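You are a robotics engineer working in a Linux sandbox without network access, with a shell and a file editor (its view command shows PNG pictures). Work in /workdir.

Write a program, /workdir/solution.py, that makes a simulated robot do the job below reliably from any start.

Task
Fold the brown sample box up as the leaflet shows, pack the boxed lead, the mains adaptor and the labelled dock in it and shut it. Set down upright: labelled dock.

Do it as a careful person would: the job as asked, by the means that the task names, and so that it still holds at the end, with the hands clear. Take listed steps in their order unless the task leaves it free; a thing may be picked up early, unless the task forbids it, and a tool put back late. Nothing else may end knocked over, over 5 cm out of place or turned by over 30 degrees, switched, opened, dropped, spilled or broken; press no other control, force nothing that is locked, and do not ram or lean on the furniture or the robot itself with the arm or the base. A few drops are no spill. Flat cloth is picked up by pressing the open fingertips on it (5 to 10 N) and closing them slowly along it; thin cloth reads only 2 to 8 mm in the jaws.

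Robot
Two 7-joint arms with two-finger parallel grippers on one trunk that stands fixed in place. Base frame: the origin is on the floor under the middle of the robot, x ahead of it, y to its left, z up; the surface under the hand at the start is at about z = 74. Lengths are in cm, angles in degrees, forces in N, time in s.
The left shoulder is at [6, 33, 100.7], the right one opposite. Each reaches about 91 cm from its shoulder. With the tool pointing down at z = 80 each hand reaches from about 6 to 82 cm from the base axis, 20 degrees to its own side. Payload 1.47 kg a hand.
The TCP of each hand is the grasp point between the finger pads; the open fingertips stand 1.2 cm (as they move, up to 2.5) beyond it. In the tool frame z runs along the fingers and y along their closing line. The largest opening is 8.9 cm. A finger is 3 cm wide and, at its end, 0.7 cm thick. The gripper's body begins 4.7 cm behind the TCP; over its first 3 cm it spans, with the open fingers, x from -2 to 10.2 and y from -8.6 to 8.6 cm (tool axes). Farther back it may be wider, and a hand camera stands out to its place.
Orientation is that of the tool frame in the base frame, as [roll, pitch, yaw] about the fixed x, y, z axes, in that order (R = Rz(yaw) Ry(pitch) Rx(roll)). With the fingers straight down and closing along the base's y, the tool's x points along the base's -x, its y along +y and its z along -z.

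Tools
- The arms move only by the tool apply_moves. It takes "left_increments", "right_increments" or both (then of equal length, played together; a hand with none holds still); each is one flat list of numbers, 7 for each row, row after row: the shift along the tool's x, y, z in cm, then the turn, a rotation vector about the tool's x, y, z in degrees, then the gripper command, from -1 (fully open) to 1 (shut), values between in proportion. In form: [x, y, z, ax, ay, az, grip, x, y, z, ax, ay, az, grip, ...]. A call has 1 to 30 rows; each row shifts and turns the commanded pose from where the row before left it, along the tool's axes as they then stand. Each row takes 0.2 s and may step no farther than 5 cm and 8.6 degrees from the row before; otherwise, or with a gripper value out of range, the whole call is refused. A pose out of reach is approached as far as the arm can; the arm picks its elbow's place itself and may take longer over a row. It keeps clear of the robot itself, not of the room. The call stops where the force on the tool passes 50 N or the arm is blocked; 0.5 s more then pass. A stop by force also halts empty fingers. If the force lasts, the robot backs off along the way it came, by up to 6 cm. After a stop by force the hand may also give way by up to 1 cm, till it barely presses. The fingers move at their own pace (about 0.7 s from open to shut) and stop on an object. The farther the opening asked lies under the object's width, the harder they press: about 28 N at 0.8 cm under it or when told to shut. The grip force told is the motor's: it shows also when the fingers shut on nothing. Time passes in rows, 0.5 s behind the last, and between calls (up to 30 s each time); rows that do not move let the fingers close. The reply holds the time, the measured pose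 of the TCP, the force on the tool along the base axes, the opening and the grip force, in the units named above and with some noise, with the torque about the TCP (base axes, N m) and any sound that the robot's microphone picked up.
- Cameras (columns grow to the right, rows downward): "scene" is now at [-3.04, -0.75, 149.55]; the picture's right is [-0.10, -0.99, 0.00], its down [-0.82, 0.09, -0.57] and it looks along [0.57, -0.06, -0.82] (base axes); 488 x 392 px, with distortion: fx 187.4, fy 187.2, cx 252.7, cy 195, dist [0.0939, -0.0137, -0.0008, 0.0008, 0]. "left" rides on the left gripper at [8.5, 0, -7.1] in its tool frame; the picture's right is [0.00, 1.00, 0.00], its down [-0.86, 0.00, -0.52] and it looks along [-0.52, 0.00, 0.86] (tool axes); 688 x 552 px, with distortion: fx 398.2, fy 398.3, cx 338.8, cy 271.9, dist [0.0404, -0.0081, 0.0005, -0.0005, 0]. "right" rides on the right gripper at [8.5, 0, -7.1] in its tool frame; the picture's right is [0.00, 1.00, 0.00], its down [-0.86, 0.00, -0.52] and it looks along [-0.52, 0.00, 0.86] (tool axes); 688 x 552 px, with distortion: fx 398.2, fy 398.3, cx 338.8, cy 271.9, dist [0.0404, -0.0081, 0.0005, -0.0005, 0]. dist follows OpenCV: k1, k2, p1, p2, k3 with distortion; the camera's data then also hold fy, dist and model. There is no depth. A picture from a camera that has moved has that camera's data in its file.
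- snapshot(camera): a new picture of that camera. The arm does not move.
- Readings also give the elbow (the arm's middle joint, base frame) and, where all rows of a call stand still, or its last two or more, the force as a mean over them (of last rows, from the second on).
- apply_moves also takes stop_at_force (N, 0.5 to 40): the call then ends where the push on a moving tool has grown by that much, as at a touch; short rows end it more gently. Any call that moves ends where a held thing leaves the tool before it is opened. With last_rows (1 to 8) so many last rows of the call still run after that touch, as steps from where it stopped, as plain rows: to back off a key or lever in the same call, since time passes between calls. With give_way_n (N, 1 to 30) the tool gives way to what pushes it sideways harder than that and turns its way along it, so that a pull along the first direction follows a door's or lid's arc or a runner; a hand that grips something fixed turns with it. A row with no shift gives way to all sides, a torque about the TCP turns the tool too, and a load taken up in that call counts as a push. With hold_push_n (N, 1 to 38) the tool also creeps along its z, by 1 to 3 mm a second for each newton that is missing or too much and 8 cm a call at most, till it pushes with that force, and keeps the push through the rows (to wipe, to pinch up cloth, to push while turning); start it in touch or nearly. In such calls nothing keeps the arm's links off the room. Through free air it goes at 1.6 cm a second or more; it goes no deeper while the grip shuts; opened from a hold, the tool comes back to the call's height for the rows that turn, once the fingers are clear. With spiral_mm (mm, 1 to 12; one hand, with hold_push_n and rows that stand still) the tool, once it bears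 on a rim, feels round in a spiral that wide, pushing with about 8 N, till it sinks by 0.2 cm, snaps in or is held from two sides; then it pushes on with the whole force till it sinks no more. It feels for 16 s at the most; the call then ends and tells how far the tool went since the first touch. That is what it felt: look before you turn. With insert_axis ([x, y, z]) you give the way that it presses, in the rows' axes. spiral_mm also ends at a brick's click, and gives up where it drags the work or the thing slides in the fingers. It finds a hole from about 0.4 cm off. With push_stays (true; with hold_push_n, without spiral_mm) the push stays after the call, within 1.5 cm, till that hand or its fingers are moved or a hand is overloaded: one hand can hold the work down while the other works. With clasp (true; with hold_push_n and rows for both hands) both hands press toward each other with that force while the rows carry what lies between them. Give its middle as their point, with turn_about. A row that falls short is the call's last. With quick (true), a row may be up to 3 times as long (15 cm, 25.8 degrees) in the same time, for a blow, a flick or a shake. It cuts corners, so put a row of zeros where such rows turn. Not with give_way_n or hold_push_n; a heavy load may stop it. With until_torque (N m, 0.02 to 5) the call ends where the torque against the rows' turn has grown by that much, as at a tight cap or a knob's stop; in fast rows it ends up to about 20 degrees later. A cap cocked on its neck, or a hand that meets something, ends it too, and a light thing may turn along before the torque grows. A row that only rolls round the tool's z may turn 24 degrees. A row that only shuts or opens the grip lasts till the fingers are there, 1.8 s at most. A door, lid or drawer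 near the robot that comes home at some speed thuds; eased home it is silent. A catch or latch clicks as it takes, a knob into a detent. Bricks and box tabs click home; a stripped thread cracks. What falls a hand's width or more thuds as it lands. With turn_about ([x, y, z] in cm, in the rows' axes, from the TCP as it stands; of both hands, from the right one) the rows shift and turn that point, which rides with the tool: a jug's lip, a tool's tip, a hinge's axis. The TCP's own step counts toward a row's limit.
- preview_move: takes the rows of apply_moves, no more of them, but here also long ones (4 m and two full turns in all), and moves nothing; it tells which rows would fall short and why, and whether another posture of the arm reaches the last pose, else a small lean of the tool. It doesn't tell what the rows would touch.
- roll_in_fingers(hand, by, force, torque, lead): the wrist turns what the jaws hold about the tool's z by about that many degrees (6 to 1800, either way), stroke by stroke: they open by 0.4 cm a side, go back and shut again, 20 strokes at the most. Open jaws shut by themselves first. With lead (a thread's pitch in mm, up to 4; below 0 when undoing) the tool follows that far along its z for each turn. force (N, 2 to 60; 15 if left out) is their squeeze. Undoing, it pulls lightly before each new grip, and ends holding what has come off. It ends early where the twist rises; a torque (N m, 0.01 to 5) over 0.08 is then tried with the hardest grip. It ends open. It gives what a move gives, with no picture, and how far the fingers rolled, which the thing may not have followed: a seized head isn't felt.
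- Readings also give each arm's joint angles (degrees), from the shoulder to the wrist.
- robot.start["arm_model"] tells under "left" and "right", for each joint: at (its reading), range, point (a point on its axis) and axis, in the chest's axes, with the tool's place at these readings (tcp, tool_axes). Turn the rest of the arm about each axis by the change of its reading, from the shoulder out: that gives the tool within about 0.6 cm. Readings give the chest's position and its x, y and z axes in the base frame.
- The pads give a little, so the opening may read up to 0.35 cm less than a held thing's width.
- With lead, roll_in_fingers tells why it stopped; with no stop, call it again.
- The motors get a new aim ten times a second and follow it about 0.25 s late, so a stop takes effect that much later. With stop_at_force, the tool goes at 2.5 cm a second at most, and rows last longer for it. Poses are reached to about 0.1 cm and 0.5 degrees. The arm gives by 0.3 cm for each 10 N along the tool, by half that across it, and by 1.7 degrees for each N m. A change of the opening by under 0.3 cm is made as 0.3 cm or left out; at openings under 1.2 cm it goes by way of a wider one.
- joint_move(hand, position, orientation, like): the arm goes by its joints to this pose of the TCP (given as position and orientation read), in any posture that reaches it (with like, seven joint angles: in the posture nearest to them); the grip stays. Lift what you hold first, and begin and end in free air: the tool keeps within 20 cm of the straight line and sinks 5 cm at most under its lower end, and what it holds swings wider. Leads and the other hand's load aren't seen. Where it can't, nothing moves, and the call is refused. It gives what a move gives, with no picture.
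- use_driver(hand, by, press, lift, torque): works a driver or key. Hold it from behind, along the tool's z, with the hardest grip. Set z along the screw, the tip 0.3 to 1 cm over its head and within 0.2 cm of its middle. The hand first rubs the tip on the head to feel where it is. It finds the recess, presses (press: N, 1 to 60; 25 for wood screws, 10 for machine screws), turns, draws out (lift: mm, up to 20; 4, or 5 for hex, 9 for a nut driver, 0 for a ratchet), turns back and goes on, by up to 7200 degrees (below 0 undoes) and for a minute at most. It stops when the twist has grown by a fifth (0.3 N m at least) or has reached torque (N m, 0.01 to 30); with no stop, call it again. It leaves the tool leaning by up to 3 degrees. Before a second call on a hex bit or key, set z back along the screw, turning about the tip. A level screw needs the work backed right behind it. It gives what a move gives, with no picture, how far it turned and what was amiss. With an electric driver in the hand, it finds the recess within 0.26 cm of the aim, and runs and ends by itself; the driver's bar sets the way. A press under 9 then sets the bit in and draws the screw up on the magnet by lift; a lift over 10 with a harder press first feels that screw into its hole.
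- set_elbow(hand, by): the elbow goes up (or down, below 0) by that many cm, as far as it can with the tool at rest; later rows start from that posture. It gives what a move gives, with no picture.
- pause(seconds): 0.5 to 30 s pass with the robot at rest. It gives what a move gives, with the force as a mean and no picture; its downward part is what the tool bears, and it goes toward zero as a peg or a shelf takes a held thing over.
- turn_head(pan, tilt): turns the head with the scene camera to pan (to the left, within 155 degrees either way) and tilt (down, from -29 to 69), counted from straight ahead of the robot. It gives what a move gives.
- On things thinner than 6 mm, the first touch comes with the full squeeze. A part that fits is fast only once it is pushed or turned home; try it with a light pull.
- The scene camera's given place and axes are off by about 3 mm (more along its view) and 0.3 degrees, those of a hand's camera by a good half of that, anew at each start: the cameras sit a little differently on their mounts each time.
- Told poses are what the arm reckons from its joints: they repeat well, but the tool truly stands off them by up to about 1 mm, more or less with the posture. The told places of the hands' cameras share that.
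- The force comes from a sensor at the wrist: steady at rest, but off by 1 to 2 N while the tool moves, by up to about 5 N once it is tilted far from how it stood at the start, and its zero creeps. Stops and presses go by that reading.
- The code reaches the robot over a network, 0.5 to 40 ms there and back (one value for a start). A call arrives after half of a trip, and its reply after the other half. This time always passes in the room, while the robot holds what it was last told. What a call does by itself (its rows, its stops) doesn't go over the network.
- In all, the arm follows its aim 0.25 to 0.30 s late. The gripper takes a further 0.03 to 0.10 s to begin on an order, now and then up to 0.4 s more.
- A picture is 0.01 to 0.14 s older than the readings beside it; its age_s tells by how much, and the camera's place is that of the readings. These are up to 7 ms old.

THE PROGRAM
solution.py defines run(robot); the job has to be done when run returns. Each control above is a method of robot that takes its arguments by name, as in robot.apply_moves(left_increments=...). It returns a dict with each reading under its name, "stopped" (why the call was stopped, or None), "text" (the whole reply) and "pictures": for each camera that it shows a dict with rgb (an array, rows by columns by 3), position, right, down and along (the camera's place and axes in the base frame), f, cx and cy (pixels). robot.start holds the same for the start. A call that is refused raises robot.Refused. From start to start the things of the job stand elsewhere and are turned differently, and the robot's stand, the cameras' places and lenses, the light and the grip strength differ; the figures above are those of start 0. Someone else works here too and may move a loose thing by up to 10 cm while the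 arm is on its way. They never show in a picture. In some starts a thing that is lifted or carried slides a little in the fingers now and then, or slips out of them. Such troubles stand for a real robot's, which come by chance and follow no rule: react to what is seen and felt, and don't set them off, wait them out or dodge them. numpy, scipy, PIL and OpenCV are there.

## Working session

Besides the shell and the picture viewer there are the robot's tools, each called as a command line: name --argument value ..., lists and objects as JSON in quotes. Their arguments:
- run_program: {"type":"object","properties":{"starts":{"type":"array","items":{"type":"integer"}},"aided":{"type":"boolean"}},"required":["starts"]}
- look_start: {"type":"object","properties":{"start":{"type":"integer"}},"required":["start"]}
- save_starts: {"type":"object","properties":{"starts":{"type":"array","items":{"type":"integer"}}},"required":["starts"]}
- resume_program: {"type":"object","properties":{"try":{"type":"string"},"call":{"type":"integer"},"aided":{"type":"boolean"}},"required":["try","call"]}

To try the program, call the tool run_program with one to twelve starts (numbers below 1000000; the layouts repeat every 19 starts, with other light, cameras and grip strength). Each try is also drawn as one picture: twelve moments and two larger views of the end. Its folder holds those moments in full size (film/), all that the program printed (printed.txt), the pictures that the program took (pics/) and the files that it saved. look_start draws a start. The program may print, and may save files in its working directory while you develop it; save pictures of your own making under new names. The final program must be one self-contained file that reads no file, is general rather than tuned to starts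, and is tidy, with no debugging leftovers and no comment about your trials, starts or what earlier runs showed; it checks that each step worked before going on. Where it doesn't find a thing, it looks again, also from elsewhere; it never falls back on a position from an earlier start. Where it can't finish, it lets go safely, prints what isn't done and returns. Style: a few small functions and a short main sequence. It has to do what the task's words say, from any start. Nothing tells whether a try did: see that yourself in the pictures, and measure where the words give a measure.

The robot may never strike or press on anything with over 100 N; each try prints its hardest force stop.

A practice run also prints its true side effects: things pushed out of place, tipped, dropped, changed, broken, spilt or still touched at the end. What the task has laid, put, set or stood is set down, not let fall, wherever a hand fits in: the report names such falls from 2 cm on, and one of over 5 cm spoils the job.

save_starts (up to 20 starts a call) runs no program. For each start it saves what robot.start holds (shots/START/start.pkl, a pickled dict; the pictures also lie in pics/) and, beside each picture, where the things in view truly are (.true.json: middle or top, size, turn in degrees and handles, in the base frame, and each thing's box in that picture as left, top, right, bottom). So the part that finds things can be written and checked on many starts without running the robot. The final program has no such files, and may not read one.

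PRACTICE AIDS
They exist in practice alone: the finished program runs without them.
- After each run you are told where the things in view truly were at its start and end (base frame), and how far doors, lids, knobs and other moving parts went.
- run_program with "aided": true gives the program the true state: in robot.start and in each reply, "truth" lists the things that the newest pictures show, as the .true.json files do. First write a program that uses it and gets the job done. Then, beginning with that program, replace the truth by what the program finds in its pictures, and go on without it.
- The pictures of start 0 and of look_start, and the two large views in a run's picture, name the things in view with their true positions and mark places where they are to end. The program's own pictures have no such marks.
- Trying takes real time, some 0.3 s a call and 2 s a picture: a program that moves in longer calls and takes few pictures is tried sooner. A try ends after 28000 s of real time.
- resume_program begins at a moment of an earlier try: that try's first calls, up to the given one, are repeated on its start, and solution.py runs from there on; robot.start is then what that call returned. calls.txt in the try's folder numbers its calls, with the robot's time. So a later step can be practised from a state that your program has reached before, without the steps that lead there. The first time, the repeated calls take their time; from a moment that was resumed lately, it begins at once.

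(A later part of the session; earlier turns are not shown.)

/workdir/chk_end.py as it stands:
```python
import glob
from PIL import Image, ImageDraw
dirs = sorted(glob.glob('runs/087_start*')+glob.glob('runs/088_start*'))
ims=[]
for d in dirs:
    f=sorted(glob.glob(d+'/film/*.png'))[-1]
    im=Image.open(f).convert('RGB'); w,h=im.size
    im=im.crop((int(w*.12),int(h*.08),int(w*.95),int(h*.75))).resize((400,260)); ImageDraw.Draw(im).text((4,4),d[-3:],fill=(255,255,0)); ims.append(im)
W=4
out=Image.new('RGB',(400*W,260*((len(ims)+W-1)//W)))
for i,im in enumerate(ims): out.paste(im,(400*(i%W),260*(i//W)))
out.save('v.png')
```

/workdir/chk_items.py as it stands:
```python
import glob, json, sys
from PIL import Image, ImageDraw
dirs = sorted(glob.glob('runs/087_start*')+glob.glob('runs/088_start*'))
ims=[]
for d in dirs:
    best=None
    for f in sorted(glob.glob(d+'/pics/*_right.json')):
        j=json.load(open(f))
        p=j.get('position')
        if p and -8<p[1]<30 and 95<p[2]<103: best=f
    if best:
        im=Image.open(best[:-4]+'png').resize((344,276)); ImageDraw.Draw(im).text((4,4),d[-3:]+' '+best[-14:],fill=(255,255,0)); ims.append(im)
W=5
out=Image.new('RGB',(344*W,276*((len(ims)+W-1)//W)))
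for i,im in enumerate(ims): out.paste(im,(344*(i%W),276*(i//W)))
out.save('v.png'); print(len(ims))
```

```bash
cd /workdir && sed -n 1,620p solution.py
```

```text
"""Fold a flat mailer box, pack a lead, an adaptor and a dock in it and shut it.

Lengths are in cm, angles in degrees, forces in N. Box axes: the origin lies on the table
under the middle of the base, u points to the front wall, v along it and z up.
"""
import contextlib
import re

import cv2
import numpy as np
from scipy.spatial.transform import Rotation

TABLE = 74.0
X, Y, Z = np.eye(3)
HALF = 0.15                     # half the card's thickness
FLOOR = 0.35                    # height of the floors of the tray and of the box
# size: foot, top and height; squeeze: how far under its width it is gripped; place: u and the distance beyond the box's middle
ITEMS = {
    "boxed lead": dict(colour="blue", size=((7.7, 4.5), (7.7, 4.5), 2.0), width=4.6, squeeze=0.5, place=(0.0, 3.9)),
    "mains adaptor": dict(colour="white", size=((3.9, 3.2), (4.3, 3.5), 2.6), width=3.8, squeeze=1.2, place=(4.1, -3.8)),
    "labelled dock": dict(colour="black", size=((6.3, 4.0), (5.5, 2.5), 4.8), width=4.3, length=6.4, squeeze=1.2, place=(-3.3, -3.8)),
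}


class Trouble(Exception):
    """A step did not work."""


# ---------------------------------------------------------------- geometry

def cs(angle):
    return np.array([np.cos(np.radians(angle)), np.sin(np.radians(angle))])


def rot(axis, angle):
    return Rotation.from_rotvec(np.multiply(axis, angle), degrees=True).as_matrix()


def down(camera):
    """Tool axes with the fingers straight down and the hand camera toward `camera`."""
    return np.c_[camera, np.cross(camera, Z), -Z]


def wrap(angle):
    return (angle + 180) % 360 - 180


def mirrored(half):
    return half + [(u, -v) for u, v in half[::-1]]


def blank_panels():
    """name: (parent, point on its crease, outward direction, outline), all as the card lies flat."""
    panels = {
        "base": (None, (-8.65, 0), X, mirrored([(-8.65, 11.15), (8.65, 11.15)])),
        "front": ("base", (8.65, 0), X, mirrored([(8.65, 11.3), (14.95, 11.3)])),
        "top": ("front", (14.95, 0), X, mirrored([(14.95, 10.9), (15.68, 10.9)])),
        "inner": ("top", (15.68, 0), X, mirrored([(15.68, 10.9), (21.8, 10.6), (21.8, 7.7), (22.05, 7.6),
                                                  (22.05, 4.6), (21.8, 4.5)])),
        "back": ("base", (-8.65, 0), -X, mirrored([(-8.65, 11.2), (-14.95, 11.2)])),
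        "lid": ("back", (-14.95, 0), -X, mirrored([(-14.95, 10.7), (-31.26, 10.7)])),
        "flap": ("lid", (-31.26, 0), -X, mirrored([(-31.26, 10.2), (-36.7, 9.1)])),
    }
    wing = [(0.7, 0), (0.95, 1.15), (1.65, 2.3), (3.0, 3.4), (6.7, 5.55), (13.55, 5.55), (15.6, 0)]
    ear = [(8.32, 11.45), (14.3, 11.45), (14.3, 16.25), (12.35, 17.3), (8.32, 17.3)]
    for s in (1, -1):
        side = [(-8.32, 11.15), (8.32, 11.15), (8.32, 17.5), (-8.32, 17.5)]
        panels["side", s] = ("base", (0, s * 11.15), s * Y, [(u, s * v) for u, v in side])
        panels["wing", s] = ("lid", (0, s * 10.7), s * Y, [(-14.95 - a, s * (10.7 + d)) for a, d in wing])
        for e in (1, -1):
            panels["ear", e, s] = (("side", s), (e * 8.32, 0), e * X, [(e * u, s * v) for u, v in ear])
    return panels


PANELS = blank_panels()


def placed(state):
    """The origin and the axes of the thing that `state` describes."""
    return np.array([state["x"], state["y"], TABLE]), rot(Z, state["yaw"])


def box_solids(state):
    """Each panel as a slab: the corners of its two faces, in the base frame."""
    frames, solids = {None: placed(state)}, []
    for name, (parent, crease, outward, outline) in PANELS.items():
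        origin, axes = frames[parent]
        pivot, bend = np.array([*crease, HALF]), rot(np.cross(outward, Z), state[name])
        origin, axes = frames[name] = origin + axes @ (pivot - bend @ pivot), axes @ bend
        solids.append(origin + np.array([[(u, v, z) for u, v in outline] for z in (0, 2 * HALF)]) @ axes.T)
    return solids


def item_solids(state):
    """An item as one block, from the length and width of its foot and top and its height. Fallen, its top points along x."""
    origin, axes = placed(state)
    foot, top, height = state["size"]
    corners = np.array([(1, 1), (1, -1), (-1, -1), (-1, 1)]) / 2
    faces = np.array([np.c_[corners * foot, [-height / 2] * 4], np.c_[corners * top, [height / 2] * 4]])
    if state["fallen"]:
        faces = faces @ (rot(Y, 99) @ rot(Z, 90)).T
    return [origin + (faces + (FLOOR - faces[..., 2].min()) * Z) @ axes.T]

# ---------------------------------------------------------------- vision

MAP_CORNER, MAP_STEP, MAP_SIZE = np.array([8.0, -62.0]), 0.125, (740, 1140)
MOUNT_ERROR = {"scene": (0.3,) * 3 + (0.3,) * 3, "left": (0.2,) * 3 + (0.2,) * 3, "right": (0.2,) * 3 + (0.2,) * 3}


def colour_classes(rgb, mat_pixels):
    """Masks by colour, judged against the blue mat so that light and colour cast drop out."""
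    r, g, b = np.log(rgb + 4).transpose(2, 0, 1)
    mat_r, mat_g, mat_b = np.log(np.median(mat_pixels, axis=0) + 4)
    warm, green = r - b - (mat_r - mat_b), g - (r + b) / 2 - (mat_g - (mat_r + mat_b) / 2)
    level = np.log(rgb.max(2) + 4) - mat_b
    return {"mat": warm < 0.35,
            "card": (warm > 1.08) & (warm < 1.8) & (abs(green + 0.04) < 0.15),
            "yellow": (warm > 1.0) & (green > 0.1),
            "cool": warm < 1.08,
            "blue": warm < 0.8,
            "teal": (warm < 0.75) & (level > -0.45) & (cv2.GaussianBlur(green + 0.17 * warm, (0, 0), 1.5) > 0.035),
            "white": (abs(warm - 0.9) < 0.17) & (level > -0.2),
            "dim": level < -0.55,
            "black": (warm > 0.55) & (level < -0.7)}


def tidied(mask, line, gap):
    """The mask without lines and gaps under these widths, in pixels."""
    disc = lambda size: cv2.getStructuringElement(cv2.MORPH_ELLIPSE, (size, size))
    return cv2.morphologyEx(cv2.morphologyEx(np.uint8(mask), cv2.MORPH_OPEN, disc(line)), cv2.MORPH_CLOSE, disc(gap))


def patches(mask, least, most):
    """The connected parts of a mask with an area between these, in square cm."""
    count, labels, boxes, _ = cv2.connectedComponentsWithStats(np.uint8(mask), connectivity=4)
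    return [labels == i for i in range(1, count) if least < boxes[i, 4] * MAP_STEP ** 2 < most]


def hull(mask):
    corners = cv2.findNonZero(np.uint8(mask))
    canvas = np.zeros(mask.shape, np.uint8)
    return (canvas if corners is None else cv2.fillConvexPoly(canvas, cv2.convexHull(corners), 1)) > 0


class View:
    """A picture laid flat on the table, where every outline is a shadow cast from the camera."""

    def __init__(self, camera, picture):
        self.camera, self.eye = camera, np.array(picture["position"], float)
        self.axes = np.array([picture[k] for k in ("right", "down", "along")], float)
        self.f = picture["f"]
        lens = np.array([[self.f, 0, picture["cx"]], [0, picture.get("fy", self.f), picture["cy"]], [0, 0, 1]])
        rgb = np.ascontiguousarray(picture["rgb"], np.float32)
        rgb = cv2.undistort(cv2.GaussianBlur(rgb, (0, 0), 0.7), lens, np.array(picture.get("dist", [0.0] * 5), float))
        to_camera = self.axes @ np.c_[MAP_STEP * X, MAP_STEP * Y, np.array([*MAP_CORNER, TABLE]) - self.eye]
        self.rgb = cv2.warpPerspective(rgb, lens @ to_camera, MAP_SIZE, flags=cv2.INTER_LINEAR | cv2.WARP_INVERSE_MAP)
        rows, columns = np.ogrid[:MAP_SIZE[1], :MAP_SIZE[0]]
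        seen = (to_camera[2, 0] * columns + to_camera[2, 1] * rows + to_camera[2, 2] > 5) & (self.rgb.max(2) > 12)
        blue = rgb[rgb[..., 2] > 1.5 * rgb[..., 0] + 6]
        classes = colour_classes(self.rgb, blue if len(blue) > 200 else [(55, 90, 120)])
        self.mask = {name: (mask & seen).astype(np.float32) for name, mask in classes.items()}
        self.warmth = self.rgb[..., 0] - self.rgb[..., 2]

    def shadow(self, points, state):
        """Map pixels of points, allowing for how the camera really sits on its mount."""
        error = np.array([state[self.camera, i] for i in range(6)]).reshape(2, 3) @ self.axes
        rays = (points - self.eye - error[0]) @ rot(error[1], 1)
        drop = np.maximum(-rays[..., 2:], 1.0)
        return (self.eye[:2] + rays[..., :2] * (self.eye[2] - TABLE) / drop - MAP_CORNER) / MAP_STEP

    def silhouette(self, solids, state):
        canvas = np.zeros(MAP_SIZE[::-1], np.uint8)
        for solid in solids:
            faces = np.round(16 * self.shadow(solid, state)).astype(np.int32)
            rims = np.stack([faces[0], np.roll(faces[0], 1, 0), np.roll(faces[1], 1, 0), faces[1]], 1)
            for polygon in (*faces, *rims):
                cv2.fillPoly(canvas, [polygon], 1, shift=4)
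        return canvas

    def evidence(self):
        return self.mask["card"] - self.mask["mat"]


def sample(image, pixels):
    pixels = pixels.astype(np.float32)
    return cv2.remap(image, pixels[..., 0], pixels[..., 1], cv2.INTER_LINEAR)


def edge_segments(solids):
    return np.concatenate([np.stack([face, np.roll(face, 1, 0)], 1) for solid in solids for face in solid])


def outline_points(view, solids, state):
    """Points on the model's outline: their segment, their place along it, their pixel and the outward normal."""
    segments = edge_segments(solids)
    counts = np.round(np.linalg.norm(segments[:, 1] - segments[:, 0], axis=1) / 0.8).astype(int)
    index = np.repeat(np.arange(len(counts)), counts)
    share = np.concatenate([(np.arange(n) + 0.5) / max(n, 1) for n in counts])[:, None]
    start, step = segments[index, 0], segments[index, 1] - segments[index, 0]
    pixel = view.shadow(start + share * step, state)
    tangent = view.shadow(start + (share + 0.01) * step, state) - pixel
    normal = tangent[:, ::-1] * (1, -1) / (np.linalg.norm(tangent, axis=1, keepdims=True) + 1e-9)
    cover = sample(view.silhouette(solids, state).astype(np.float32),
                   pixel[:, None] + np.array([-5, -1.2, 1.2, 5])[:, None] * normal[:, None])
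    drop = (cover[:, :2] - cover[:, 2:]).sum(1)
    keep = abs(drop) > 1.6
    return index[keep], share[keep], pixel[keep], (normal * np.sign(drop)[:, None])[keep]


def edge_offsets(view, pixel, normal, span):
    """How many pixels along each normal the card gives way to the mat; nan where it doesn't."""
    gap = int(np.ceil(2.2 * (view.eye[2] - TABLE) / view.f / MAP_STEP))
    steps = np.arange(-span - gap - 3, span + gap + 4)
    line = pixel[:, None] + steps[:, None] * normal[:, None]
    card, mat, warmth = (sample(image, line) for image in (view.mask["card"], view.mask["mat"], view.warmth))
    centres, band = np.flatnonzero(abs(steps) <= span), np.arange(gap + 1, gap + 4)
    clear = np.minimum(card[:, centres[:, None] - band].mean(2), mat[:, centres[:, None] + band].mean(2))
    slope = warmth[:, centres - 1] - warmth[:, centres + 1]
    best = centres[np.argmax((clear > 0.7) * slope, axis=1)]
    rows = np.arange(len(pixel))
    window = warmth[rows[:, None], best[:, None] + np.arange(-gap - 2, gap + 3)]
    inside = (window - window[:, -1:]) / np.maximum(window[:, :1] - window[:, -1:], 1)
    offsets = steps[best] + np.clip(inside, 0, 1).sum(1) - gap - 2.5
    return np.where(clear[rows, best - centres[0]] > 0.7, offsets, np.nan)


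def refine(views, state, spread):
    """Fit the entries of `state` named in `spread` to the card's edges. Gives the length of edge that fits."""
    keys, sigma = list(spread), np.array(list(spread.values()), float)
    prior = np.array([state[k] for k in keys])
    for span in (14, 10, 6, 4, 3, 3):
        solids = box_solids(state)
        nudged = [{**state, k: state[k] + 0.02} for k in keys]
        models = [edge_segments(box_solids(s)) for s in nudged]
        slopes, misses, fitted = [np.diag(1 / sigma)], [(prior - [state[k] for k in keys]) / sigma], 0
        for view in views:
            index, share, pixel, normal = outline_points(view, solids, state)
            if not len(index):
                continue
            offset = edge_offsets(view, pixel, normal, span)
            moved = [view.shadow(m[index, 0] * (1 - share) + m[index, 1] * share, s) for m, s in zip(models, nudged)]
            slope = np.einsum("kij,ij->ik", np.array(moved) - pixel, normal) / 0.02
            distance = np.hypot(np.linalg.norm(pixel * MAP_STEP + MAP_CORNER - view.eye[:2], axis=1), view.eye[2] - TABLE)
            weight = 1 / (1 + (2 * offset / span) ** 2) / (1 + 2 * distance / view.f / MAP_STEP)
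            found = ~np.isnan(offset)
            slopes.append((slope * weight[:, None])[found])
            misses.append((offset * weight)[found])
            fitted += 0.8 * np.sum(abs(offset[found]) < 2)
        change = np.linalg.lstsq(np.vstack(slopes), np.concatenate(misses), rcond=None)[0]
        for key, step in zip(keys, change):
            state[key] += step
    return fitted


def search_pose(view, evidence, model, state, turns, scale=0.25):
    """Search the whole table for the model's silhouette. Gives the share of it that the evidence bears out."""
    shrink = lambda image: cv2.resize(image, None, fx=scale, fy=scale, interpolation=cv2.INTER_AREA)
    margin, best = 40, (-np.inf,)
    evidence = cv2.copyMakeBorder(shrink(evidence), *[margin] * 4, cv2.BORDER_CONSTANT)
    for yaw in state["yaw"] + np.array(turns):
        shape = view.silhouette(model({**state, "yaw": yaw}), state)
        halo = cv2.dilate(shape, np.ones((23, 23), np.uint8))
        left, top, width, height = cv2.boundingRect(halo)
        if min(width, height) < 24:
            return 0
        template = shrink((2 * shape.astype(np.float32) - halo)[top:top + height, left:left + width])
        _, score, _, at = cv2.minMaxLoc(cv2.matchTemplate(evidence, template, cv2.TM_CCORR))
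        shift = ((np.array(at) - margin) / scale - (left, top)) * MAP_STEP
        best = max(best, (score / scale ** 2 / shape.sum(), yaw, *shift))
    state.update(x=state["x"] + best[2], y=state["y"] + best[3], yaw=wrap(best[1]))
    return best[0]


def search_box(view, state, postures, turns):
    """The place and the posture in which the box best matches a view."""
    def search(posture):
        found = {**state, **posture}
        search_pose(view, evidence, box_solids, found, turns)
        return search_pose(view, evidence, box_solids, found, range(-6, 7, 2)) * view.silhouette(box_solids(found), found).sum(), found
    evidence = view.evidence()
    return max(map(search, postures or [{}]), key=lambda result: result[0])[1]


def fit_box(views, state, doubts, free=()):
    """Change over to crease angles from each list in `doubts` where they match clearly better, and refine."""
    evidence = [view.evidence() for view in views]

    def score(shape):
        solids = box_solids({**state, **shape})
        return sum(e[v.silhouette(solids, state) > 0].sum() for v, e in zip(views, evidence))
    for shapes in doubts:
        state.update(max([{}, *shapes], key=lambda shape: score(shape) - 150 * bool(shape)))
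    spread = {"x": 2, "y": 2, "yaw": 5, **{name: 6 for name in PANELS if state[name]}, **dict(free)}
    fitted, missing = refine(views, state, spread), 0
< truncated lines 295-305 >
....zeros_like(mask["mat"])], axis=0)
    tray = union(map(hull, patches(tidied(mask["yellow"], 3, 9), 40, np.inf)))
    open_mat = union(patches(mask["mat"] & ~tray, 70, np.inf))
    loose = tidied((mask["cool"] | mask["dim"] & tray) & (~open_mat | mask["teal"]), 3, 9)
    loose[tidied(tidied(mask[without] & loose, 1, 7), 21, 1) > 0] = 0
    table = hull(tidied(open_mat | tray, 25, 1) | view.silhouette(box_solids(state), state))
    return [loose & cv2.dilate(np.uint8(patch), np.ones((7, 7))) > 0
            for patch in patches(tidied(loose, 15, 1), 9, 110) if table[patch].mean() > 0.9]


def with_dark_sides(view, patch):
    """The patch of a black thing together with its sides, which take on the colour of the card."""
    level = view.rgb.max(2)
    return patch | (cv2.dilate(np.uint8(patch), np.ones((25, 25))) > 0) & (level < 1.2 * np.median(level[patch]))


def fit_item(view, state, item):
    """Where the item best matches a patch of its colour, and how well (0 to 1)."""
    best, black = (item, 0), item["colour"] == "black"
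    sectors = [range(0, 360 if item["fallen"] else 180, 9)]
    if black and not item["fallen"]:        # shadows join the dock's patch, so that it may seem to stand crosswise
        sectors = [range(-45, 45, 9), range(45, 135, 9)]
    for patch in loose_patches(view, state, "white" if black else "black"):
        if view.mask[item["colour"]][patch].mean() > (0.25 if item["fallen"] else 0.45):
            patch = with_dark_sides(view, patch) if black else patch
            for sector in sectors:
                found = {**state, **item}
                for turns, scale in ((range(0, 180, 30), 0.25), (sector, 0.5), (range(-6, 7, 2), 1)):
                    search_pose(view, patch.astype(np.float32), item_solids, found, turns, scale)
                shape = view.silhouette(item_solids(found), found) > 0
                best = max(best, (found, (shape & patch).sum() / (shape | patch).sum()), key=lambda result: result[1])
    return best


def shows_label(view, state):
    """Whether the red print of the label, which is on the dock's top, faces the camera."""
    r, g, b = np.log(view.rgb[view.silhouette(item_solids(state), state) > 0] + 4).T
    redness = (r + b) / 2 - g
    return np.sum((redness > np.median(redness) + 0.05) & (g > np.median(g) + 0.35)) * MAP_STEP ** 2 > 0.06


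def cloth_reach(view, state):
    """The u up to which a cloth covers an end of the blank; None if it is bare."""
    covered = tidied(view.silhouette(box_solids(state), state) * (view.mask["cool"] > view.mask["mat"]), 27, 1)
    covered[:, :int((40 - MAP_CORNER[0]) / MAP_STEP)] = 0
    if covered.sum() * MAP_STEP ** 2 < 15:
        return None
    places = np.argwhere(covered)[:, ::-1] * MAP_STEP + MAP_CORNER
    return min((places - (state["x"], state["y"])) @ cs(state["yaw"]), key=abs)


def table_marks(view):
    """The x of the table's near edge, the tray's middle and the y of its left end."""
    mat_columns = np.flatnonzero(view.mask["mat"].mean(0) > 0.25)
    if not len(mat_columns):
        return None
    yellow = view.mask["yellow"][:, mat_columns[0]:mat_columns[0] + int(44 / MAP_STEP)]
    count, _, boxes, middles = cv2.connectedComponentsWithStats(tidied(yellow, 5, 45))
    if count < 2 or boxes[1:, 4].max() * MAP_STEP ** 2 < 80:
        return None
    tray = 1 + np.argmax(boxes[1:, 4])
    edge = MAP_CORNER[0] + mat_columns[0] * MAP_STEP
    return edge, middles[tray] * MAP_STEP + (edge, MAP_CORNER[1]), MAP_CORNER[1] + (boxes[tray, 1] + boxes[tray, 3]) * MAP_STEP


def new_state():
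    state = dict.fromkeys([*PANELS, *((camera, i) for camera in MOUNT_ERROR for i in range(6))], 0.0)
    return {**state, "x": 50.0, "y": 22.0, "yaw": 0.0}


# ---------------------------------------------------------------- arms

OPEN = 8.89
CLEAR = TABLE + 18              # height of the TCP at which a hand may travel
SHOULDER = {"left": (6, 33, 100.7), "right": (6, -33, 100.7)}
PARK = {"left": ((40, 58, 102), (-36, 0, 0, 90, 0, 85, -36)), "right": ((54, -31, 102), (2, 3, 0, 105, 0, 70, 2))}


def reach(opening):
    """How far the fingertips stand beyond the TCP."""
    return np.sqrt(5.5 ** 2 - (3.5465 - (OPEN - opening) / 2) ** 2) - 2.99


def moved(pose, shift=0, turn=np.eye(3), pivot=0):
    """A pose (position, axes, opening) turned about a pivot and shifted."""
    return pivot + shift + turn @ (pose[0] - pivot), turn @ pose[1], pose[2]


def opened(pose, opening):
    return pose[0], pose[1], opening


def backed(pose, distance):
    return moved(pose, -distance * pose[1][:, 2])


def within_reach(hand, pose):
    """The pose, drawn toward the shoulder as far as the arm's length demands."""
    x, y, z = pose[0] - 25 * pose[1][:, 2] - SHOULDER[hand]
    return moved(pose, np.array([x, y, 0]) * min(np.sqrt((70.5 ** 2 - z ** 2) / (x ** 2 + y ** 2)) - 1, 0))


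def between(start, end, share):
    turn = Rotation.from_matrix(start[1].T @ end[1]).as_rotvec()
    axes = start[1] @ Rotation.from_rotvec(share * turn).as_matrix()
    return start[0] + share * (end[0] - start[0]), axes, start[2] + share * (end[2] - start[2])


def increment(start, end):
    turn = Rotation.from_matrix(start[1].T @ end[1]).as_rotvec(degrees=True)
    return np.r_[start[1].T @ (end[0] - start[0]), turn, np.clip(1 - 2 * end[2] / OPEN, -1, 1)]


class Arms:
    """Moves the hands through poses in the base frame."""

    def __init__(self, robot):
        self.robot, self.reading, self.clicked = robot, dict(robot.start), False
        self.aim = {hand: (*self.measured(hand), OPEN) for hand in PARK}

    def call(self, control, **arguments):
        try:
            reply = getattr(self.robot, control)(**arguments)
        except self.robot.Refused as refusal:
            raise Trouble(f"{control} was refused: {refusal}") from None
        self.reading = {**{k: v for k, v in self.reading.items() if "mean" not in k}, **reply}
        self.clicked |= bool(re.search("heard:.*click", reply["text"]))
        return reply

    def measured(self, hand):
        axes = Rotation.from_euler("xyz", self.reading[hand + "_orientation"], degrees=True).as_matrix()
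        return np.array(self.reading[hand + "_position"], float), axes

    def force(self, hand):
        return np.array(self.reading.get(hand + "_mean force", self.reading[hand + "_force"]), float)

    def holds(self, hand):
        return self.reading[hand + "_finger_force"] > 5 and self.reading[hand + "_opening"] > 0.15

    def sync(self, *hands):
        for hand in hands:
            self.aim[hand] = (*self.measured(hand), self.aim[hand][2])

    def correct(self, hand):
        """In free air, take over the measured place or axes where they are clearly off the aim."""
        aim, (position, axes) = self.aim[hand], self.measured(hand)
        shift, turn = np.linalg.norm(increment(aim, (position, axes, 0))[:6].reshape(2, 3), axis=1)
        self.aim[hand] = position if shift > 0.15 else aim[0], axes if turn > 0.45 else aim[1], aim[2]

    def rows(self, frames, step, turn):
        rows, last = [], self.aim
        for frame in frames:
            sizes = [abs(increment(last[hand], pose)) for hand, pose in frame.items()]
            count = int(max(max(np.linalg.norm(s[:3]) / step, np.linalg.norm(s[3:6]) / turn) for s in sizes) - 1e-6) + 1
            rows += [{hand: between(last[hand], pose, (i + 1) / count) for hand, pose in frame.items()} for i in range(count)]
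            last = frame
        return rows

    def play(self, frames, step=3.0, turn=8.0, settle=0, carrying=False, **options):
        """Go through frames ({hand: pose}). True where the touch asked for in the options ended the move."""
        rows = self.rows(frames + frames[-1:] * settle, step, turn)
        while rows:
            hands, poses = list(rows[0]), [self.aim] + rows[:30]
            increments = {hand + "_increments": np.ravel([increment(a[hand], b[hand]) for a, b in zip(poses, poses[1:])]).tolist()
                          for hand in hands}
            reply = self.call("apply_moves", **increments, **options)
            stopped, short = reply["stopped"] or "", re.search(".*out of reach.*", reply["text"])
            row = re.search(r"row (\d+)", stopped)
            done = min(int(row[1]) if row else 30, len(rows), 30)
            self.aim.update(rows[done - 1])
            rows = rows[done:]
            if stopped or short or "hold_push_n" in options:
                self.sync(*hands)
            if "as much as was asked" in stopped:
                return True
            if short or stopped and (carrying or "left the tool" not in stopped):
                raise Trouble(stopped or short[0])
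            if stopped:
                rows = self.rows(rows or [poses[-1]], step, turn)
        return False

    def move(self, hand, *poses, **options):
        return self.play([{hand: pose} for pose in poses], **options)

    def grip(self, hand, opening):
        self.move(hand, opened(self.aim[hand], opening), settle=3)

    def rise(self, hand, height=CLEAR):
        pose, lift = self.aim[hand], height - self.aim[hand][0][2]
        if lift > 2:
            self.move(hand, moved(pose, lift / 2 * Z), within_reach(hand, moved(pose, lift * Z)), settle=1)
            self.correct(hand)

    def travel(self, hand, goal):
        """Up, across and down; a wide turn goes by way of the camera pointing ahead."""
        self.rise(hand)
        start = self.aim[hand]
        over = within_reach(hand, moved(goal, max(start[0][2] - goal[0][2], CLEAR - goal[0][2], 0) * Z))
        via = [((start[0] + over[0]) / 2, down(X), goal[2])] if start[1][:, 0] @ goal[1][:, 0] < -0.3 else []
        self.move(hand, *via, over, goal, step=4, settle=1)
        self.correct(hand)

    def swing(self, hand, pose, posture):
        """Go by the joints, in the posture nearest to the given one."""
        angles = Rotation.from_matrix(pose[1]).as_euler("xyz", degrees=True)
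        self.call("joint_move", hand=hand, position=pose[0].tolist(), orientation=angles.tolist(), like=list(map(float, posture)))
        self.aim[hand] = (*pose[:2], self.aim[hand][2])
        self.correct(hand)

    def straddle(self, hand, pose, approach=6.5):
        """Slide the open fingers over an edge of the card."""
        self.travel(hand, backed(pose, approach))
        if self.move(hand, pose, step=0.5, stop_at_force=8):
            raise Trouble("the fingers came down on the card")

    def press(self, hand, pose, force):
        """Set the fingertips down on what lies just under `pose` and leave them pushing straight down."""
        self.travel(hand, moved(pose, 7 * Z))
        self.move(hand, pose, step=0.5, stop_at_force=10)
        if self.measured(hand)[0][2] > pose[0][2] + 1.5:
            raise Trouble("something is in the fingers' way")
        self.move(hand, self.aim[hand], settle=7 + 8 * (force > 30), hold_push_n=force, push_stays=True, insert_axis=(-self.aim[hand][1][2]).tolist())

    def park(self, *hands):
        for hand in hands:
            if self.holds(hand):
                self.grip(hand, min(self.reading[hand + "_opening"] + 2, OPEN))
            self.rise(hand)
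        for hand in hands:
            position, posture = PARK[hand]
            if np.linalg.norm(self.aim[hand][0] - position) > 2:
                self.rise(hand, position[2] - 4)
                self.swing(hand, (np.array(position, float), down(X)), posture)


# ---------------------------------------------------------------- the robot at the box

class Job(Arms):
    """The arms together with what is known of the box and the table."""

    def __init__(self, robot):
        super().__init__(robot)
        self.state, self.shapes, self.postures = new_state(), [], []
        self.edge = self.tray = self.tray_end = None

    @property
    def far(self):
        """The sign of v on the side of the box away from the robot."""
        return -np.sign(self.state["yaw"])

    def hand(self, end):
        """The hand at the front (1) or back (-1) end of the box."""
        return "left" if end * self.state["yaw"] > 0 else "right"

    def end(self, hand):
        return 1 if hand == self.hand(1) else -1

    def point(self, point):
        origin, box = placed(self.state)
        return origin + box @ point

    def axis(self, direction):
        return placed(self.state)[1] @ direction

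    def pose(self, point, axes, opening=0.0, spot=(0, 0, 0)):
        """The pose that puts `spot` (tool axes, from the middle of the fingertips) at `point` (box axes)."""
        axes = self.axis(axes)
        return self.point(point) - axes @ (spot + reach(opening) * Z), axes, opening

    def finger(self, u, z, lean=0, opening=0.0, forward=0.0):
        """On the centre line, the jaws closing along u, the wrist leaning toward the front."""
        return self.pose((u, 0, z), rot(Y, lean) @ down(self.far * Y), opening, (0, self.far * forward, 0))

    def view(self, camera):
        view = View(camera, self.call("snapshot", camera=camera)["pictures"][camera])
        view.mask["card"][:, :int(((self.edge or 9) - MAP_CORNER[0]) / MAP_STEP)] = 0
        return view

    def above(self, hand, u, camera=None):
        camera = self.end(hand) * X if camera is None else camera
        self.travel(hand, within_reach(hand, self.pose((u, 0, 24), down(camera))))
        return self.view(hand)

    def fits(self, *views, free=()):
        """Fit the box to the views, trying the shapes that it may have now; a bad fit changes nothing."""
        state = dict(self.state)
        good = fit_box(views, state, [self.postures, self.shapes], free)
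        self.state.update(state if good else {})
        return good

    def check(self, *views, free=()):
        if not self.fits(*views, free=free):
            raise Trouble("the box is not where it was")

    def confirm(self):
        """Make sure from the head's camera that nothing has moved the box."""
        state = dict(self.state)
        if not fit_box([self.view("scene")], state, []) or np.linalg.norm(placed(state)[0] - placed(self.state)[0]) > 1.3:
            raise Trouble("the box is not where it was")

    def look(self, hand, u, camera=None):
        """Measure the box from a hand above it and from the head."""
        self.check(self.above(hand, u, camera), self.view("scene"))

    def survey(self):
        """With the hands out of the way, search the whole table for the box and the tray."""
        self.park("left", "right")
        for pan, tilt in ((8, 55), (25, 50), (-10, 60)):
            self.call("turn_head", pan=pan, tilt=tilt)
            view = self.view("scene")
            self.state = search_box(view, self.state, self.postures, range(0, 360, 5) if self.edge is None else range(-40, 41, 5))
            marks = table_marks(view)
            if marks and self.fits(view):
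                self.edge, self.tray, self.tray_end = marks
                return
        raise Trouble("the box or the tray is not to be seen")
```

```bash
cd /workdir && sed -i "s/087_start/091_start/; s/088_start/092_start/" chk_items.py chk_end.py && python3 chk_items.py && cp v.png v_items.png && python3 chk_end.py && cp v.png v_end.png; grep -n -i "limit\|stopp" runs/092_start204/calls.txt | head; cat runs/092_start204/printed.txt; cat runs/092_start200/printed.txt; head -c 600 runs/092_start204/calls.txt
```

```text
17
Not yet: stopped in row 3 (right hand): the force on the tool passed its limit at 50 N (the readings are from after the stop); the commanded pose is now the measured one
The box is folded, packed and shut.
Not yet: it does not stay as it should
The box is folded, packed and shut.
1 3.0 s joint_move
2 6.7 s joint_move
3 7.8 s turn_head
4 7.8 s snapshot
5 8.9 s snapshot
6 11.9 s apply_moves
7 15.3 s apply_moves
8 17.5 s apply_moves
9 21.0 s apply_moves
10 24.4 s apply_moves
11 26.6 s apply_moves
12 26.6 s snapshot
13 32.4 s apply_moves
14 34.4 s apply_moves
15 36.3 s apply_moves
16 37.9 s apply_moves
17 39.8 s joint_move
18 41.4 s apply_moves
19 42.9 s joint_move
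20 43.9 s turn_head
21 43.9 s snapshot
22 47.8 s apply_moves
23 51.2 s apply_moves
24 53.3 s apply_moves
25 56.5 s apply_moves
26 59.9 s apply_moves
27 62.0 s apply_moves
28 62.0 s snapshot
29 64.3 s apply_moves
```

```bash
cd /workdir && sed -n 620,940p solution.py
```

```text
        raise Trouble("the box or the tray is not to be seen")

    def insist(self, action, tries=3):
        """Repeat an action till it tells that its result shows; after trouble, find the box anew."""
        for attempt in range(tries):
            try:
                if action(attempt):
                    return
                trouble = Trouble("it does not stay as it should")
            except Trouble as error:
                trouble = error
                self.survey()
                self.play([{hand: opened(self.aim[hand], OPEN) for hand in PARK}], settle=3)
            print("Not yet:", trouble)
        raise trouble

    def station(self, name):
        """Where the middle of the base is to lie, so that the hands reach and the card stays off the tray."""
        lid_to_tray = self.state["yaw"] > 0
        near = max(48, self.edge + 21.5)
        y = max(25, self.tray_end + 40) if lid_to_tray else max(21, self.tray_end + 26)
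        lid_x, pack_x = max(43.5 if lid_to_tray else 47, self.edge + 19.5), max(43, self.edge + 7)
        lid_y, pack_y = (y + 3.5, max(64 - pack_x, self.tray_end + 34)) if lid_to_tray else (self.tray_end + 18,) * 2
        return np.array({"near": (near, y), "work": (min(near, 53, self.edge + 24), y), "lid": (lid_x, lid_y), "pack": (pack_x, pack_y),
                         "aside": (pack_x, self.tray[1] + (66 if lid_to_tray else 42))}[name])

    def astray(self, station, slack=1):
        """The shift and the turn that would bring the box to a station; None if it is there."""
        shift = np.r_[self.station(station) - (self.state["x"], self.state["y"]), 0]
        turn = 90 * np.sign(self.state["yaw"]) - self.state["yaw"]
        return (shift, turn) if max(abs(shift[0]) / 1.4, abs(shift[1]) / 2, abs(turn) / 4) > slack else None

    def drag(self, hands, shift, turn, **options):
        middle = self.point((0, 0, 0))
        frames = [{hand: moved(self.aim[hand], share * shift, rot(Z, share * turn), middle) for hand in hands}
                  for share in np.linspace(0, 1, 7)[1:]]
        self.play(frames, step=0.7, turn=2, settle=1, **options)
        self.state.update(x=middle[0] + shift[0], y=middle[1] + shift[1], yaw=self.state["yaw"] + turn)

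    def touch(self, end):
        """Press on one end of the card, as far out as the hand reaches and the table bears it."""
        def overreach(u):
            place = self.point((u, 0, 0))[:2]
            return max(self.edge + 4 - place[0], 0) + max(np.linalg.norm(place - SHOULDER[self.hand(end)][:2]) - 64, 0)
        places = (-34, -29, -24, -19) if end < 0 else (19, 12, 5, -2) if self.state["front"] < 5 else (-2,)
        self.pin(self.hand(end), self.finger(min(places, key=overreach), 0.8, 15 * end), 12)

    def slide_to(self, station, slack=1):
        """Draw the card over the table, a fingertip on each of its ends."""
        for _ in range(4):
            if not (way := self.astray(station, slack)):
                return
            self.touch(1)
            self.touch(-1)
            self.confirm()
            self.drag(PARK, *way, hold_push_n=12)
            self.survey()
        raise Trouble("the card does not slide to its place")

    def tipped(self, pose, angle):
        """A pose turned about the crease of the back wall, as the base rises."""
        return moved(pose, turn=rot(self.axis(Y), -angle), pivot=self.point((-8.65, 0, HALF)))

    def take_front_wall(self):
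        """Pinch the double front wall with the left hand and set the base flat."""
        self.park("right")
        self.look("left", 5 * self.end("left"))
        grip, tilt = self.finger(8.3, 2.5, opening=3.5), self.state["base"]
        self.straddle("left", self.tipped(grip, tilt))
        self.grip("left", 0.3)
        if not 0.5 < self.reading["left_opening"] < 1.6:
            raise Trouble("the front wall is not in the fingers")
        self.move("left", *[self.tipped(opened(grip, 0.3), angle) for angle in np.linspace(tilt, 0, 5)], step=1.5)
        self.state["base"] = 0

    def carry_to(self, station, flat=False):
        """Move the standing box by its front wall."""
        for _ in range(3):
            if not self.astray(station) and not (flat and self.state["base"] > 2):
                return
            self.take_front_wall()
            if way := self.astray(station):
                self.drag(["left"], *way)
            self.grip("left", 3)
            self.survey()
        raise Trouble("the box does not come to its place")

    def pin(self, hand, pose, force):
        """Press with one hand, the other making room first."""
        other = self.hand(-self.end(hand))
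        if self.end(other) * self.axis(X) @ (self.aim[other][0] - pose[0]) < 18:
            self.park(other)
        self.press(hand, pose, force)

    def hold(self, hand, u, force, v=0):
        """Pin the card to the table, leaning away from the other hand."""
        end = self.end(hand)
        self.pin(hand, self.pose((u, v, 0.7), rot(Y, 30 * end) @ down(end * X), spot=(1.6, 0, 0)), force)


class Panel:
    """A panel that lies on the table, worked by the back of the shut fingers."""

    def __init__(self, job, hand, crease, outward, length):
        self.job, self.hand, self.crease, self.outward, self.length = job, hand, np.array([*crease, 0]), outward, length
        self.axes = down(job.end(hand) * X if outward[1] else job.far * Y)
        self.back = -0.6 * np.sign(self.axes[:, 1] @ outward) * Y

    def at(self, r, z):
        return self.job.pose(self.crease + r * self.outward + z * Z, self.axes, spot=self.back)

    def arc(self, angle):
        """The pose that holds the panel at this angle: by its edge while it is low, later by its face."""
        if angle < 90:
            r, z = self.length * cs(angle)
            return self.at(r + HALF + 0.3, max(0.5, z - 2.4))
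        return self.at(*((0, HALF) + min(5, self.length - 0.6) * cs(angle) + HALF * cs(angle - 90)))

    def corner(self, side):
        position, axes, _ = self.job.aim[self.hand]
        return position + axes @ (self.back + 1.6 * side * X + reach(0) * Z)

    def prise(self, push=10):
        """Push on the edge, rock the finger so that a corner gets under it, and lift till the crease gives."""
        job, hand = self.job, self.hand
        outward, along = job.axis(self.outward), job.axis(self.axes[:, 0])
        swivel = np.cross(along, outward)
        corner = job.point(self.crease + (self.length + 0.9) * self.outward) - 1.6 * along
        start = moved(self.at(self.length + 0.9, 0.5), turn=rot(swivel, 5), pivot=corner)
        job.travel(hand, moved(start, 7 * Z))
        if job.move(hand, start, step=0.5, stop_at_force=8):
            raise Trouble("something is in the fingers' way")
        job.move(hand, start, settle=1)
        zero = job.force(hand)
        on_table = {"hold_push_n": float(np.clip(4 + zero[2], 1, 8))}
        job.move(hand, moved(start, -0.4 * Z), step=0.15, settle=1)
        job.move(hand, job.aim[hand], settle=3, **on_table)
        for stroke in range(8):
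            felt = job.force(hand) - zero
            lack = push - (felt @ outward - 0.4 * felt[2])
            if lack < 1.5:
                break
            job.move(hand, moved(job.aim[hand], -(min(0.6, 0.06 * lack) if stroke else 0.9) * outward), step=0.1, settle=1, **on_table)
        job.move(hand, moved(job.aim[hand], 0.1 * Z, rot(np.cross(Z, along), 10), self.corner(1)), turn=2.5)
        job.move(hand, moved(job.aim[hand], 0.1 * Z + 0.25 * outward, rot(swivel, -10), self.corner(-1)), turn=2.5)
        first = np.degrees(0.6 / self.length)
        shifts = [self.length * (cs(angle) - cs(first)) @ np.array([outward, Z]) for angle in np.linspace(first, 53, 16)[1:]]
        job.move(hand, *[moved(job.aim[hand], shift) for shift in shifts], step=0.6)
        job.move(hand, moved(job.aim[hand], 4 * outward), step=1, settle=1)
        job.correct(hand)

    def sweep(self, top):
        """Get behind the lifted edge and push the panel up to `top`."""
        job, hand = self.job, self.hand
        job.travel(hand, self.at(self.length + 1, 1.2))
        job.move(hand, *map(self.arc, np.arange(25, top, 5)), self.arc(top), step=1, settle=2)

    def fold(self, top):
        """Bend the panel past where it is to rest, let the crease take, and draw the finger off."""
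        self.sweep(top)
        self.job.call("pause", seconds=5)
        self.job.move(self.hand, *map(self.arc, np.linspace(top, 90, 4)), self.at(2, 6), self.at(2, 11), step=2)


# ---------------------------------------------------------------- folding

def uncover(job):
    """If a cloth lies over an end of the blank, draw the blank from under it, unless the cloth comes along."""
    covered = cloth_reach(job.view("scene"), job.state)
    while covered is not None:
        end = -np.sign(covered)
        job.press(job.hand(end), job.finger(12 if end > 0 else -22, 0.6, 6 * end), 12)
        job.drag([job.hand(end)], 4 * end * job.axis(X), 0, hold_push_n=15)
        job.survey()
        before, covered = covered, cloth_reach(job.view("scene"), job.state)
        if covered is not None and abs(covered) < abs(before) + 2.5:
            raise Trouble("a cloth is caught on the card and does not slide off it")


def find_box(job):
    """Find the blank, lay it along the table's edge and learn from it how the cameras sit."""
    def action(_):
        job.slide_to("near")
        views = [job.view("scene")]
        for hand, u in zip(PARK, (2, -22) if job.state["yaw"] > 0 else (-14, 14)):
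            views += [job.above(hand, u, camera) for camera in (X, job.far * Y, -X)]
            job.park(hand)
        job.check(*views, free={(camera, i): error for camera in MOUNT_ERROR for i, error in enumerate(MOUNT_ERROR[camera])})
        return True
    job.survey()
    uncover(job)
    job.insist(action)


def bend(job, name, panel, prepare, top, wanted, along=()):
    """Prise a flat panel up and fold it, farther each time, till it rests at the wanted angle."""
    def action(attempt):
        prepare()
        job.look(panel.hand, panel.crease[0])
        if job.state[name] < 10:
            panel.prise()
        panel.fold(top + min(2 * max(wanted + 2 - job.state[name], 0), 8) * (job.state[name] > 45))
        job.look(panel.hand, panel.crease[0])
        return job.state[name] >= wanted - 2 * attempt
    job.shapes = [{name: angle, **{other: -15 * (angle > 70) for other in along}} for angle in (0, 20, 40, 55, 70, 80, 90)]
    job.insist(action, 4)


def fold_sides(job):
    end = job.end("left")
    for s, station in ((-job.far, "near"), (job.far, "work")):
        def prepare():
            job.slide_to(station)
            job.hold("right", -5 * end, 26)
        panel = Panel(job, "left", (3 * end, 11.15 * s), s * Y, 6.35)
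        bend(job, ("side", s), panel, prepare, 160, 85, [("ear", e, s) for e in (1, -1)])


def fold_ear(job, e, s, station):
    """Take an ear between the fingers from above and swing it in."""
    def fork(angle, height, opening):
        """The farther the swing, the more the fingers lean in, or the ear would lever its side wall out."""
        swing = np.clip((angle - 40) / 80, 0, 1)
        up, lean = (np.array([0, *(cs(job.state["side", s] * (1 - swing) + end * swing) * (s, 1))]) for end in (90, 97))
        tip = (8.32 * e, 11.15 * s, HALF) + 4 * rot(up, -e * s * angle) @ (e * X) + height * up
        camera = -s * job.far * rot(lean, -e * s * angle) @ (e * X)
        return job.pose(tip, np.c_[camera, np.cross(camera, lean), -lean], opening)

    def action(_):
        job.slide_to(station, 1.5)
        job.hold("right", -28 if job.state["yaw"] > 0 else 20, 15, -6 * s)
        job.look("left", 5 * e, e * X)
        angle = min(job.state["ear", e, s], 60)
        job.straddle("left", fork(angle, 3.5, 5.5), 5.5)
        job.move("left", fork(angle, 3.5, 0.6), settle=4)
        job.move("left", *[fork(a, 3.5, 0.6) for a in np.linspace(angle, 145, 22)], settle=2)
        job.call("pause", seconds=6)
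        job.move("left", *[fork(a, 3.5, 0.6) for a in np.linspace(145, 83, 9)], fork(83, 3.5, 2), fork(83, 11, 2), step=2)
        job.state["ear", e, s] = 83
        job.look("left", 5 * e, e * X)
        return job.state["ear", e, s] > 60
    job.shapes = [{("ear", e, s): angle} for angle in (83, *range(-50, 40, 8))]
    job.insist(action)


def fold_ears(job):
    for s, station in ((job.far, "work"), (-job.far, "near")):
        for e in (job.end("left"), job.end("right")):
            fold_ear(job, e, s, station)


def roll_inner_wall(job, hand):
    """With one finger outside the front wall, roll the inner wall down with the other."""
    def outside(angle):
        return job.finger(*((8.65, HALF) + 5.1 * cs(angle) + HALF * cs(angle - 90)), 48, 8.8, 4.4)

    def rolled(angle):
        (u, z), lean = (7.9, 6.4) + (4 + (angle - 180) / 33) * cs(angle) + HALF * cs(angle - 90), (245 - angle) / 3.3
        opening = (8.9 - u) / cs(lean)[0]
        return job.finger(8.9, z - opening * cs(lean)[1], lean, opening, opening / 2)

    start = min(job.state["front"], 60) - 12
    job.travel(hand, backed(outside(start), 9))
    job.move(hand, outside(start), step=1.5)
    over = [job.finger(8.95, 5.1, lean, 5.8, 2.9) for lean in (48, 48, 48, 48, 30)]
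    job.move(hand, *map(outside, np.linspace(start, 88, 12)), *over, step=0.5, turn=3, settle=1)
    jammed = job.move(hand, *map(rolled, range(180, 246, 5)), step=0.2, turn=2, settle=1, stop_at_force=18)
    if jammed or job.reading[hand + "_opening"] > 4.8:
        raise Trouble("the inner wall catches on the ears")


def press_tabs(job, hand):
    """Pinch the double wall low down, leaning out a while to lift the tabs over the floor, and press them home with the palm."""
    def slanted(z, opening):
        return job.pose((8.3, 2 * job.far, z), rot(X, 30 * job.far) @ down(job.far * Y), opening)

    stages = ((3.0, 0), (2.5, 4), (2.0, 8), (1.5, 11), (1.2, 5), (0.9, 0))
    pinch = [opened(job.finger(8.85, 0.9, lean, opening, opening / 2), max(opening - 0.9, 0)) for opening, lean in stages]
    job.move(hand, *pinch, step=0.08, turn=1, settle=8)
    job.grip(hand, 0.95)
    job.move(hand, job.finger(8.35, 2.6, 0, 0.95), slanted(2.4, 0.95), step=0.5, turn=4, settle=1)
    job.move(hand, slanted(1.7, 0.95), slanted(1.7, 0.45), step=0.3, settle=3)
    for _ in range(16):
        if job.clicked:
            break
        force, along = job.force(hand), job.axis(Y)
        shift = 0.04 * (force @ along) * along - np.clip((43 - np.linalg.norm(force)) / 45, 0, 0.4) * Z
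        job.move(hand, moved(job.aim[hand], shift), step=0.15, settle=2)
    job.move(hand, slanted(1.7, 0.45), slanted(1.7, 3), settle=3)


def seat_wall_top(job):
    """Press on the top of the front wall, with the fingertips across it so that they cannot slip off."""
    job.pin(job.hand(1), job.pose((8.1, 0, 7.3), rot(Y, -5) @ down(X)), 38)
    job.rise(job.hand(1))


def fold_front(job):
    hand = job.hand(1)
    panel = Panel(job, hand, (8.65, 0), X, 12.95)

    def prepare():
        job.slide_to("work", 3)
        job.hold(job.hand(-1), -4, 24)
        job.look(hand, 14)

    def raise_wall(_):
        prepare()
        if job.state["front"] < 5:
            panel.prise()
        panel.sweep(80)
        circle = [job.finger(*((8.6, 6.6) + 5 * cs(angle))) for angle in range(90, 227, 8)]
        job.move(hand, *circle, step=0.4, settle=10, stop_at_force=20)
        reached = np.argmin([np.linalg.norm(pose[0] - job.aim[hand][0]) for pose in circle])
        job.move(hand, *circle[reached::-2], job.finger(14, 13), step=1.5)
        job.look(hand, 14)
        return job.state["front"] > 35 and job.state["top"] + job.state["inner"] > 55

    def roll(attempt):
        if attempt:
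            prepare()
```

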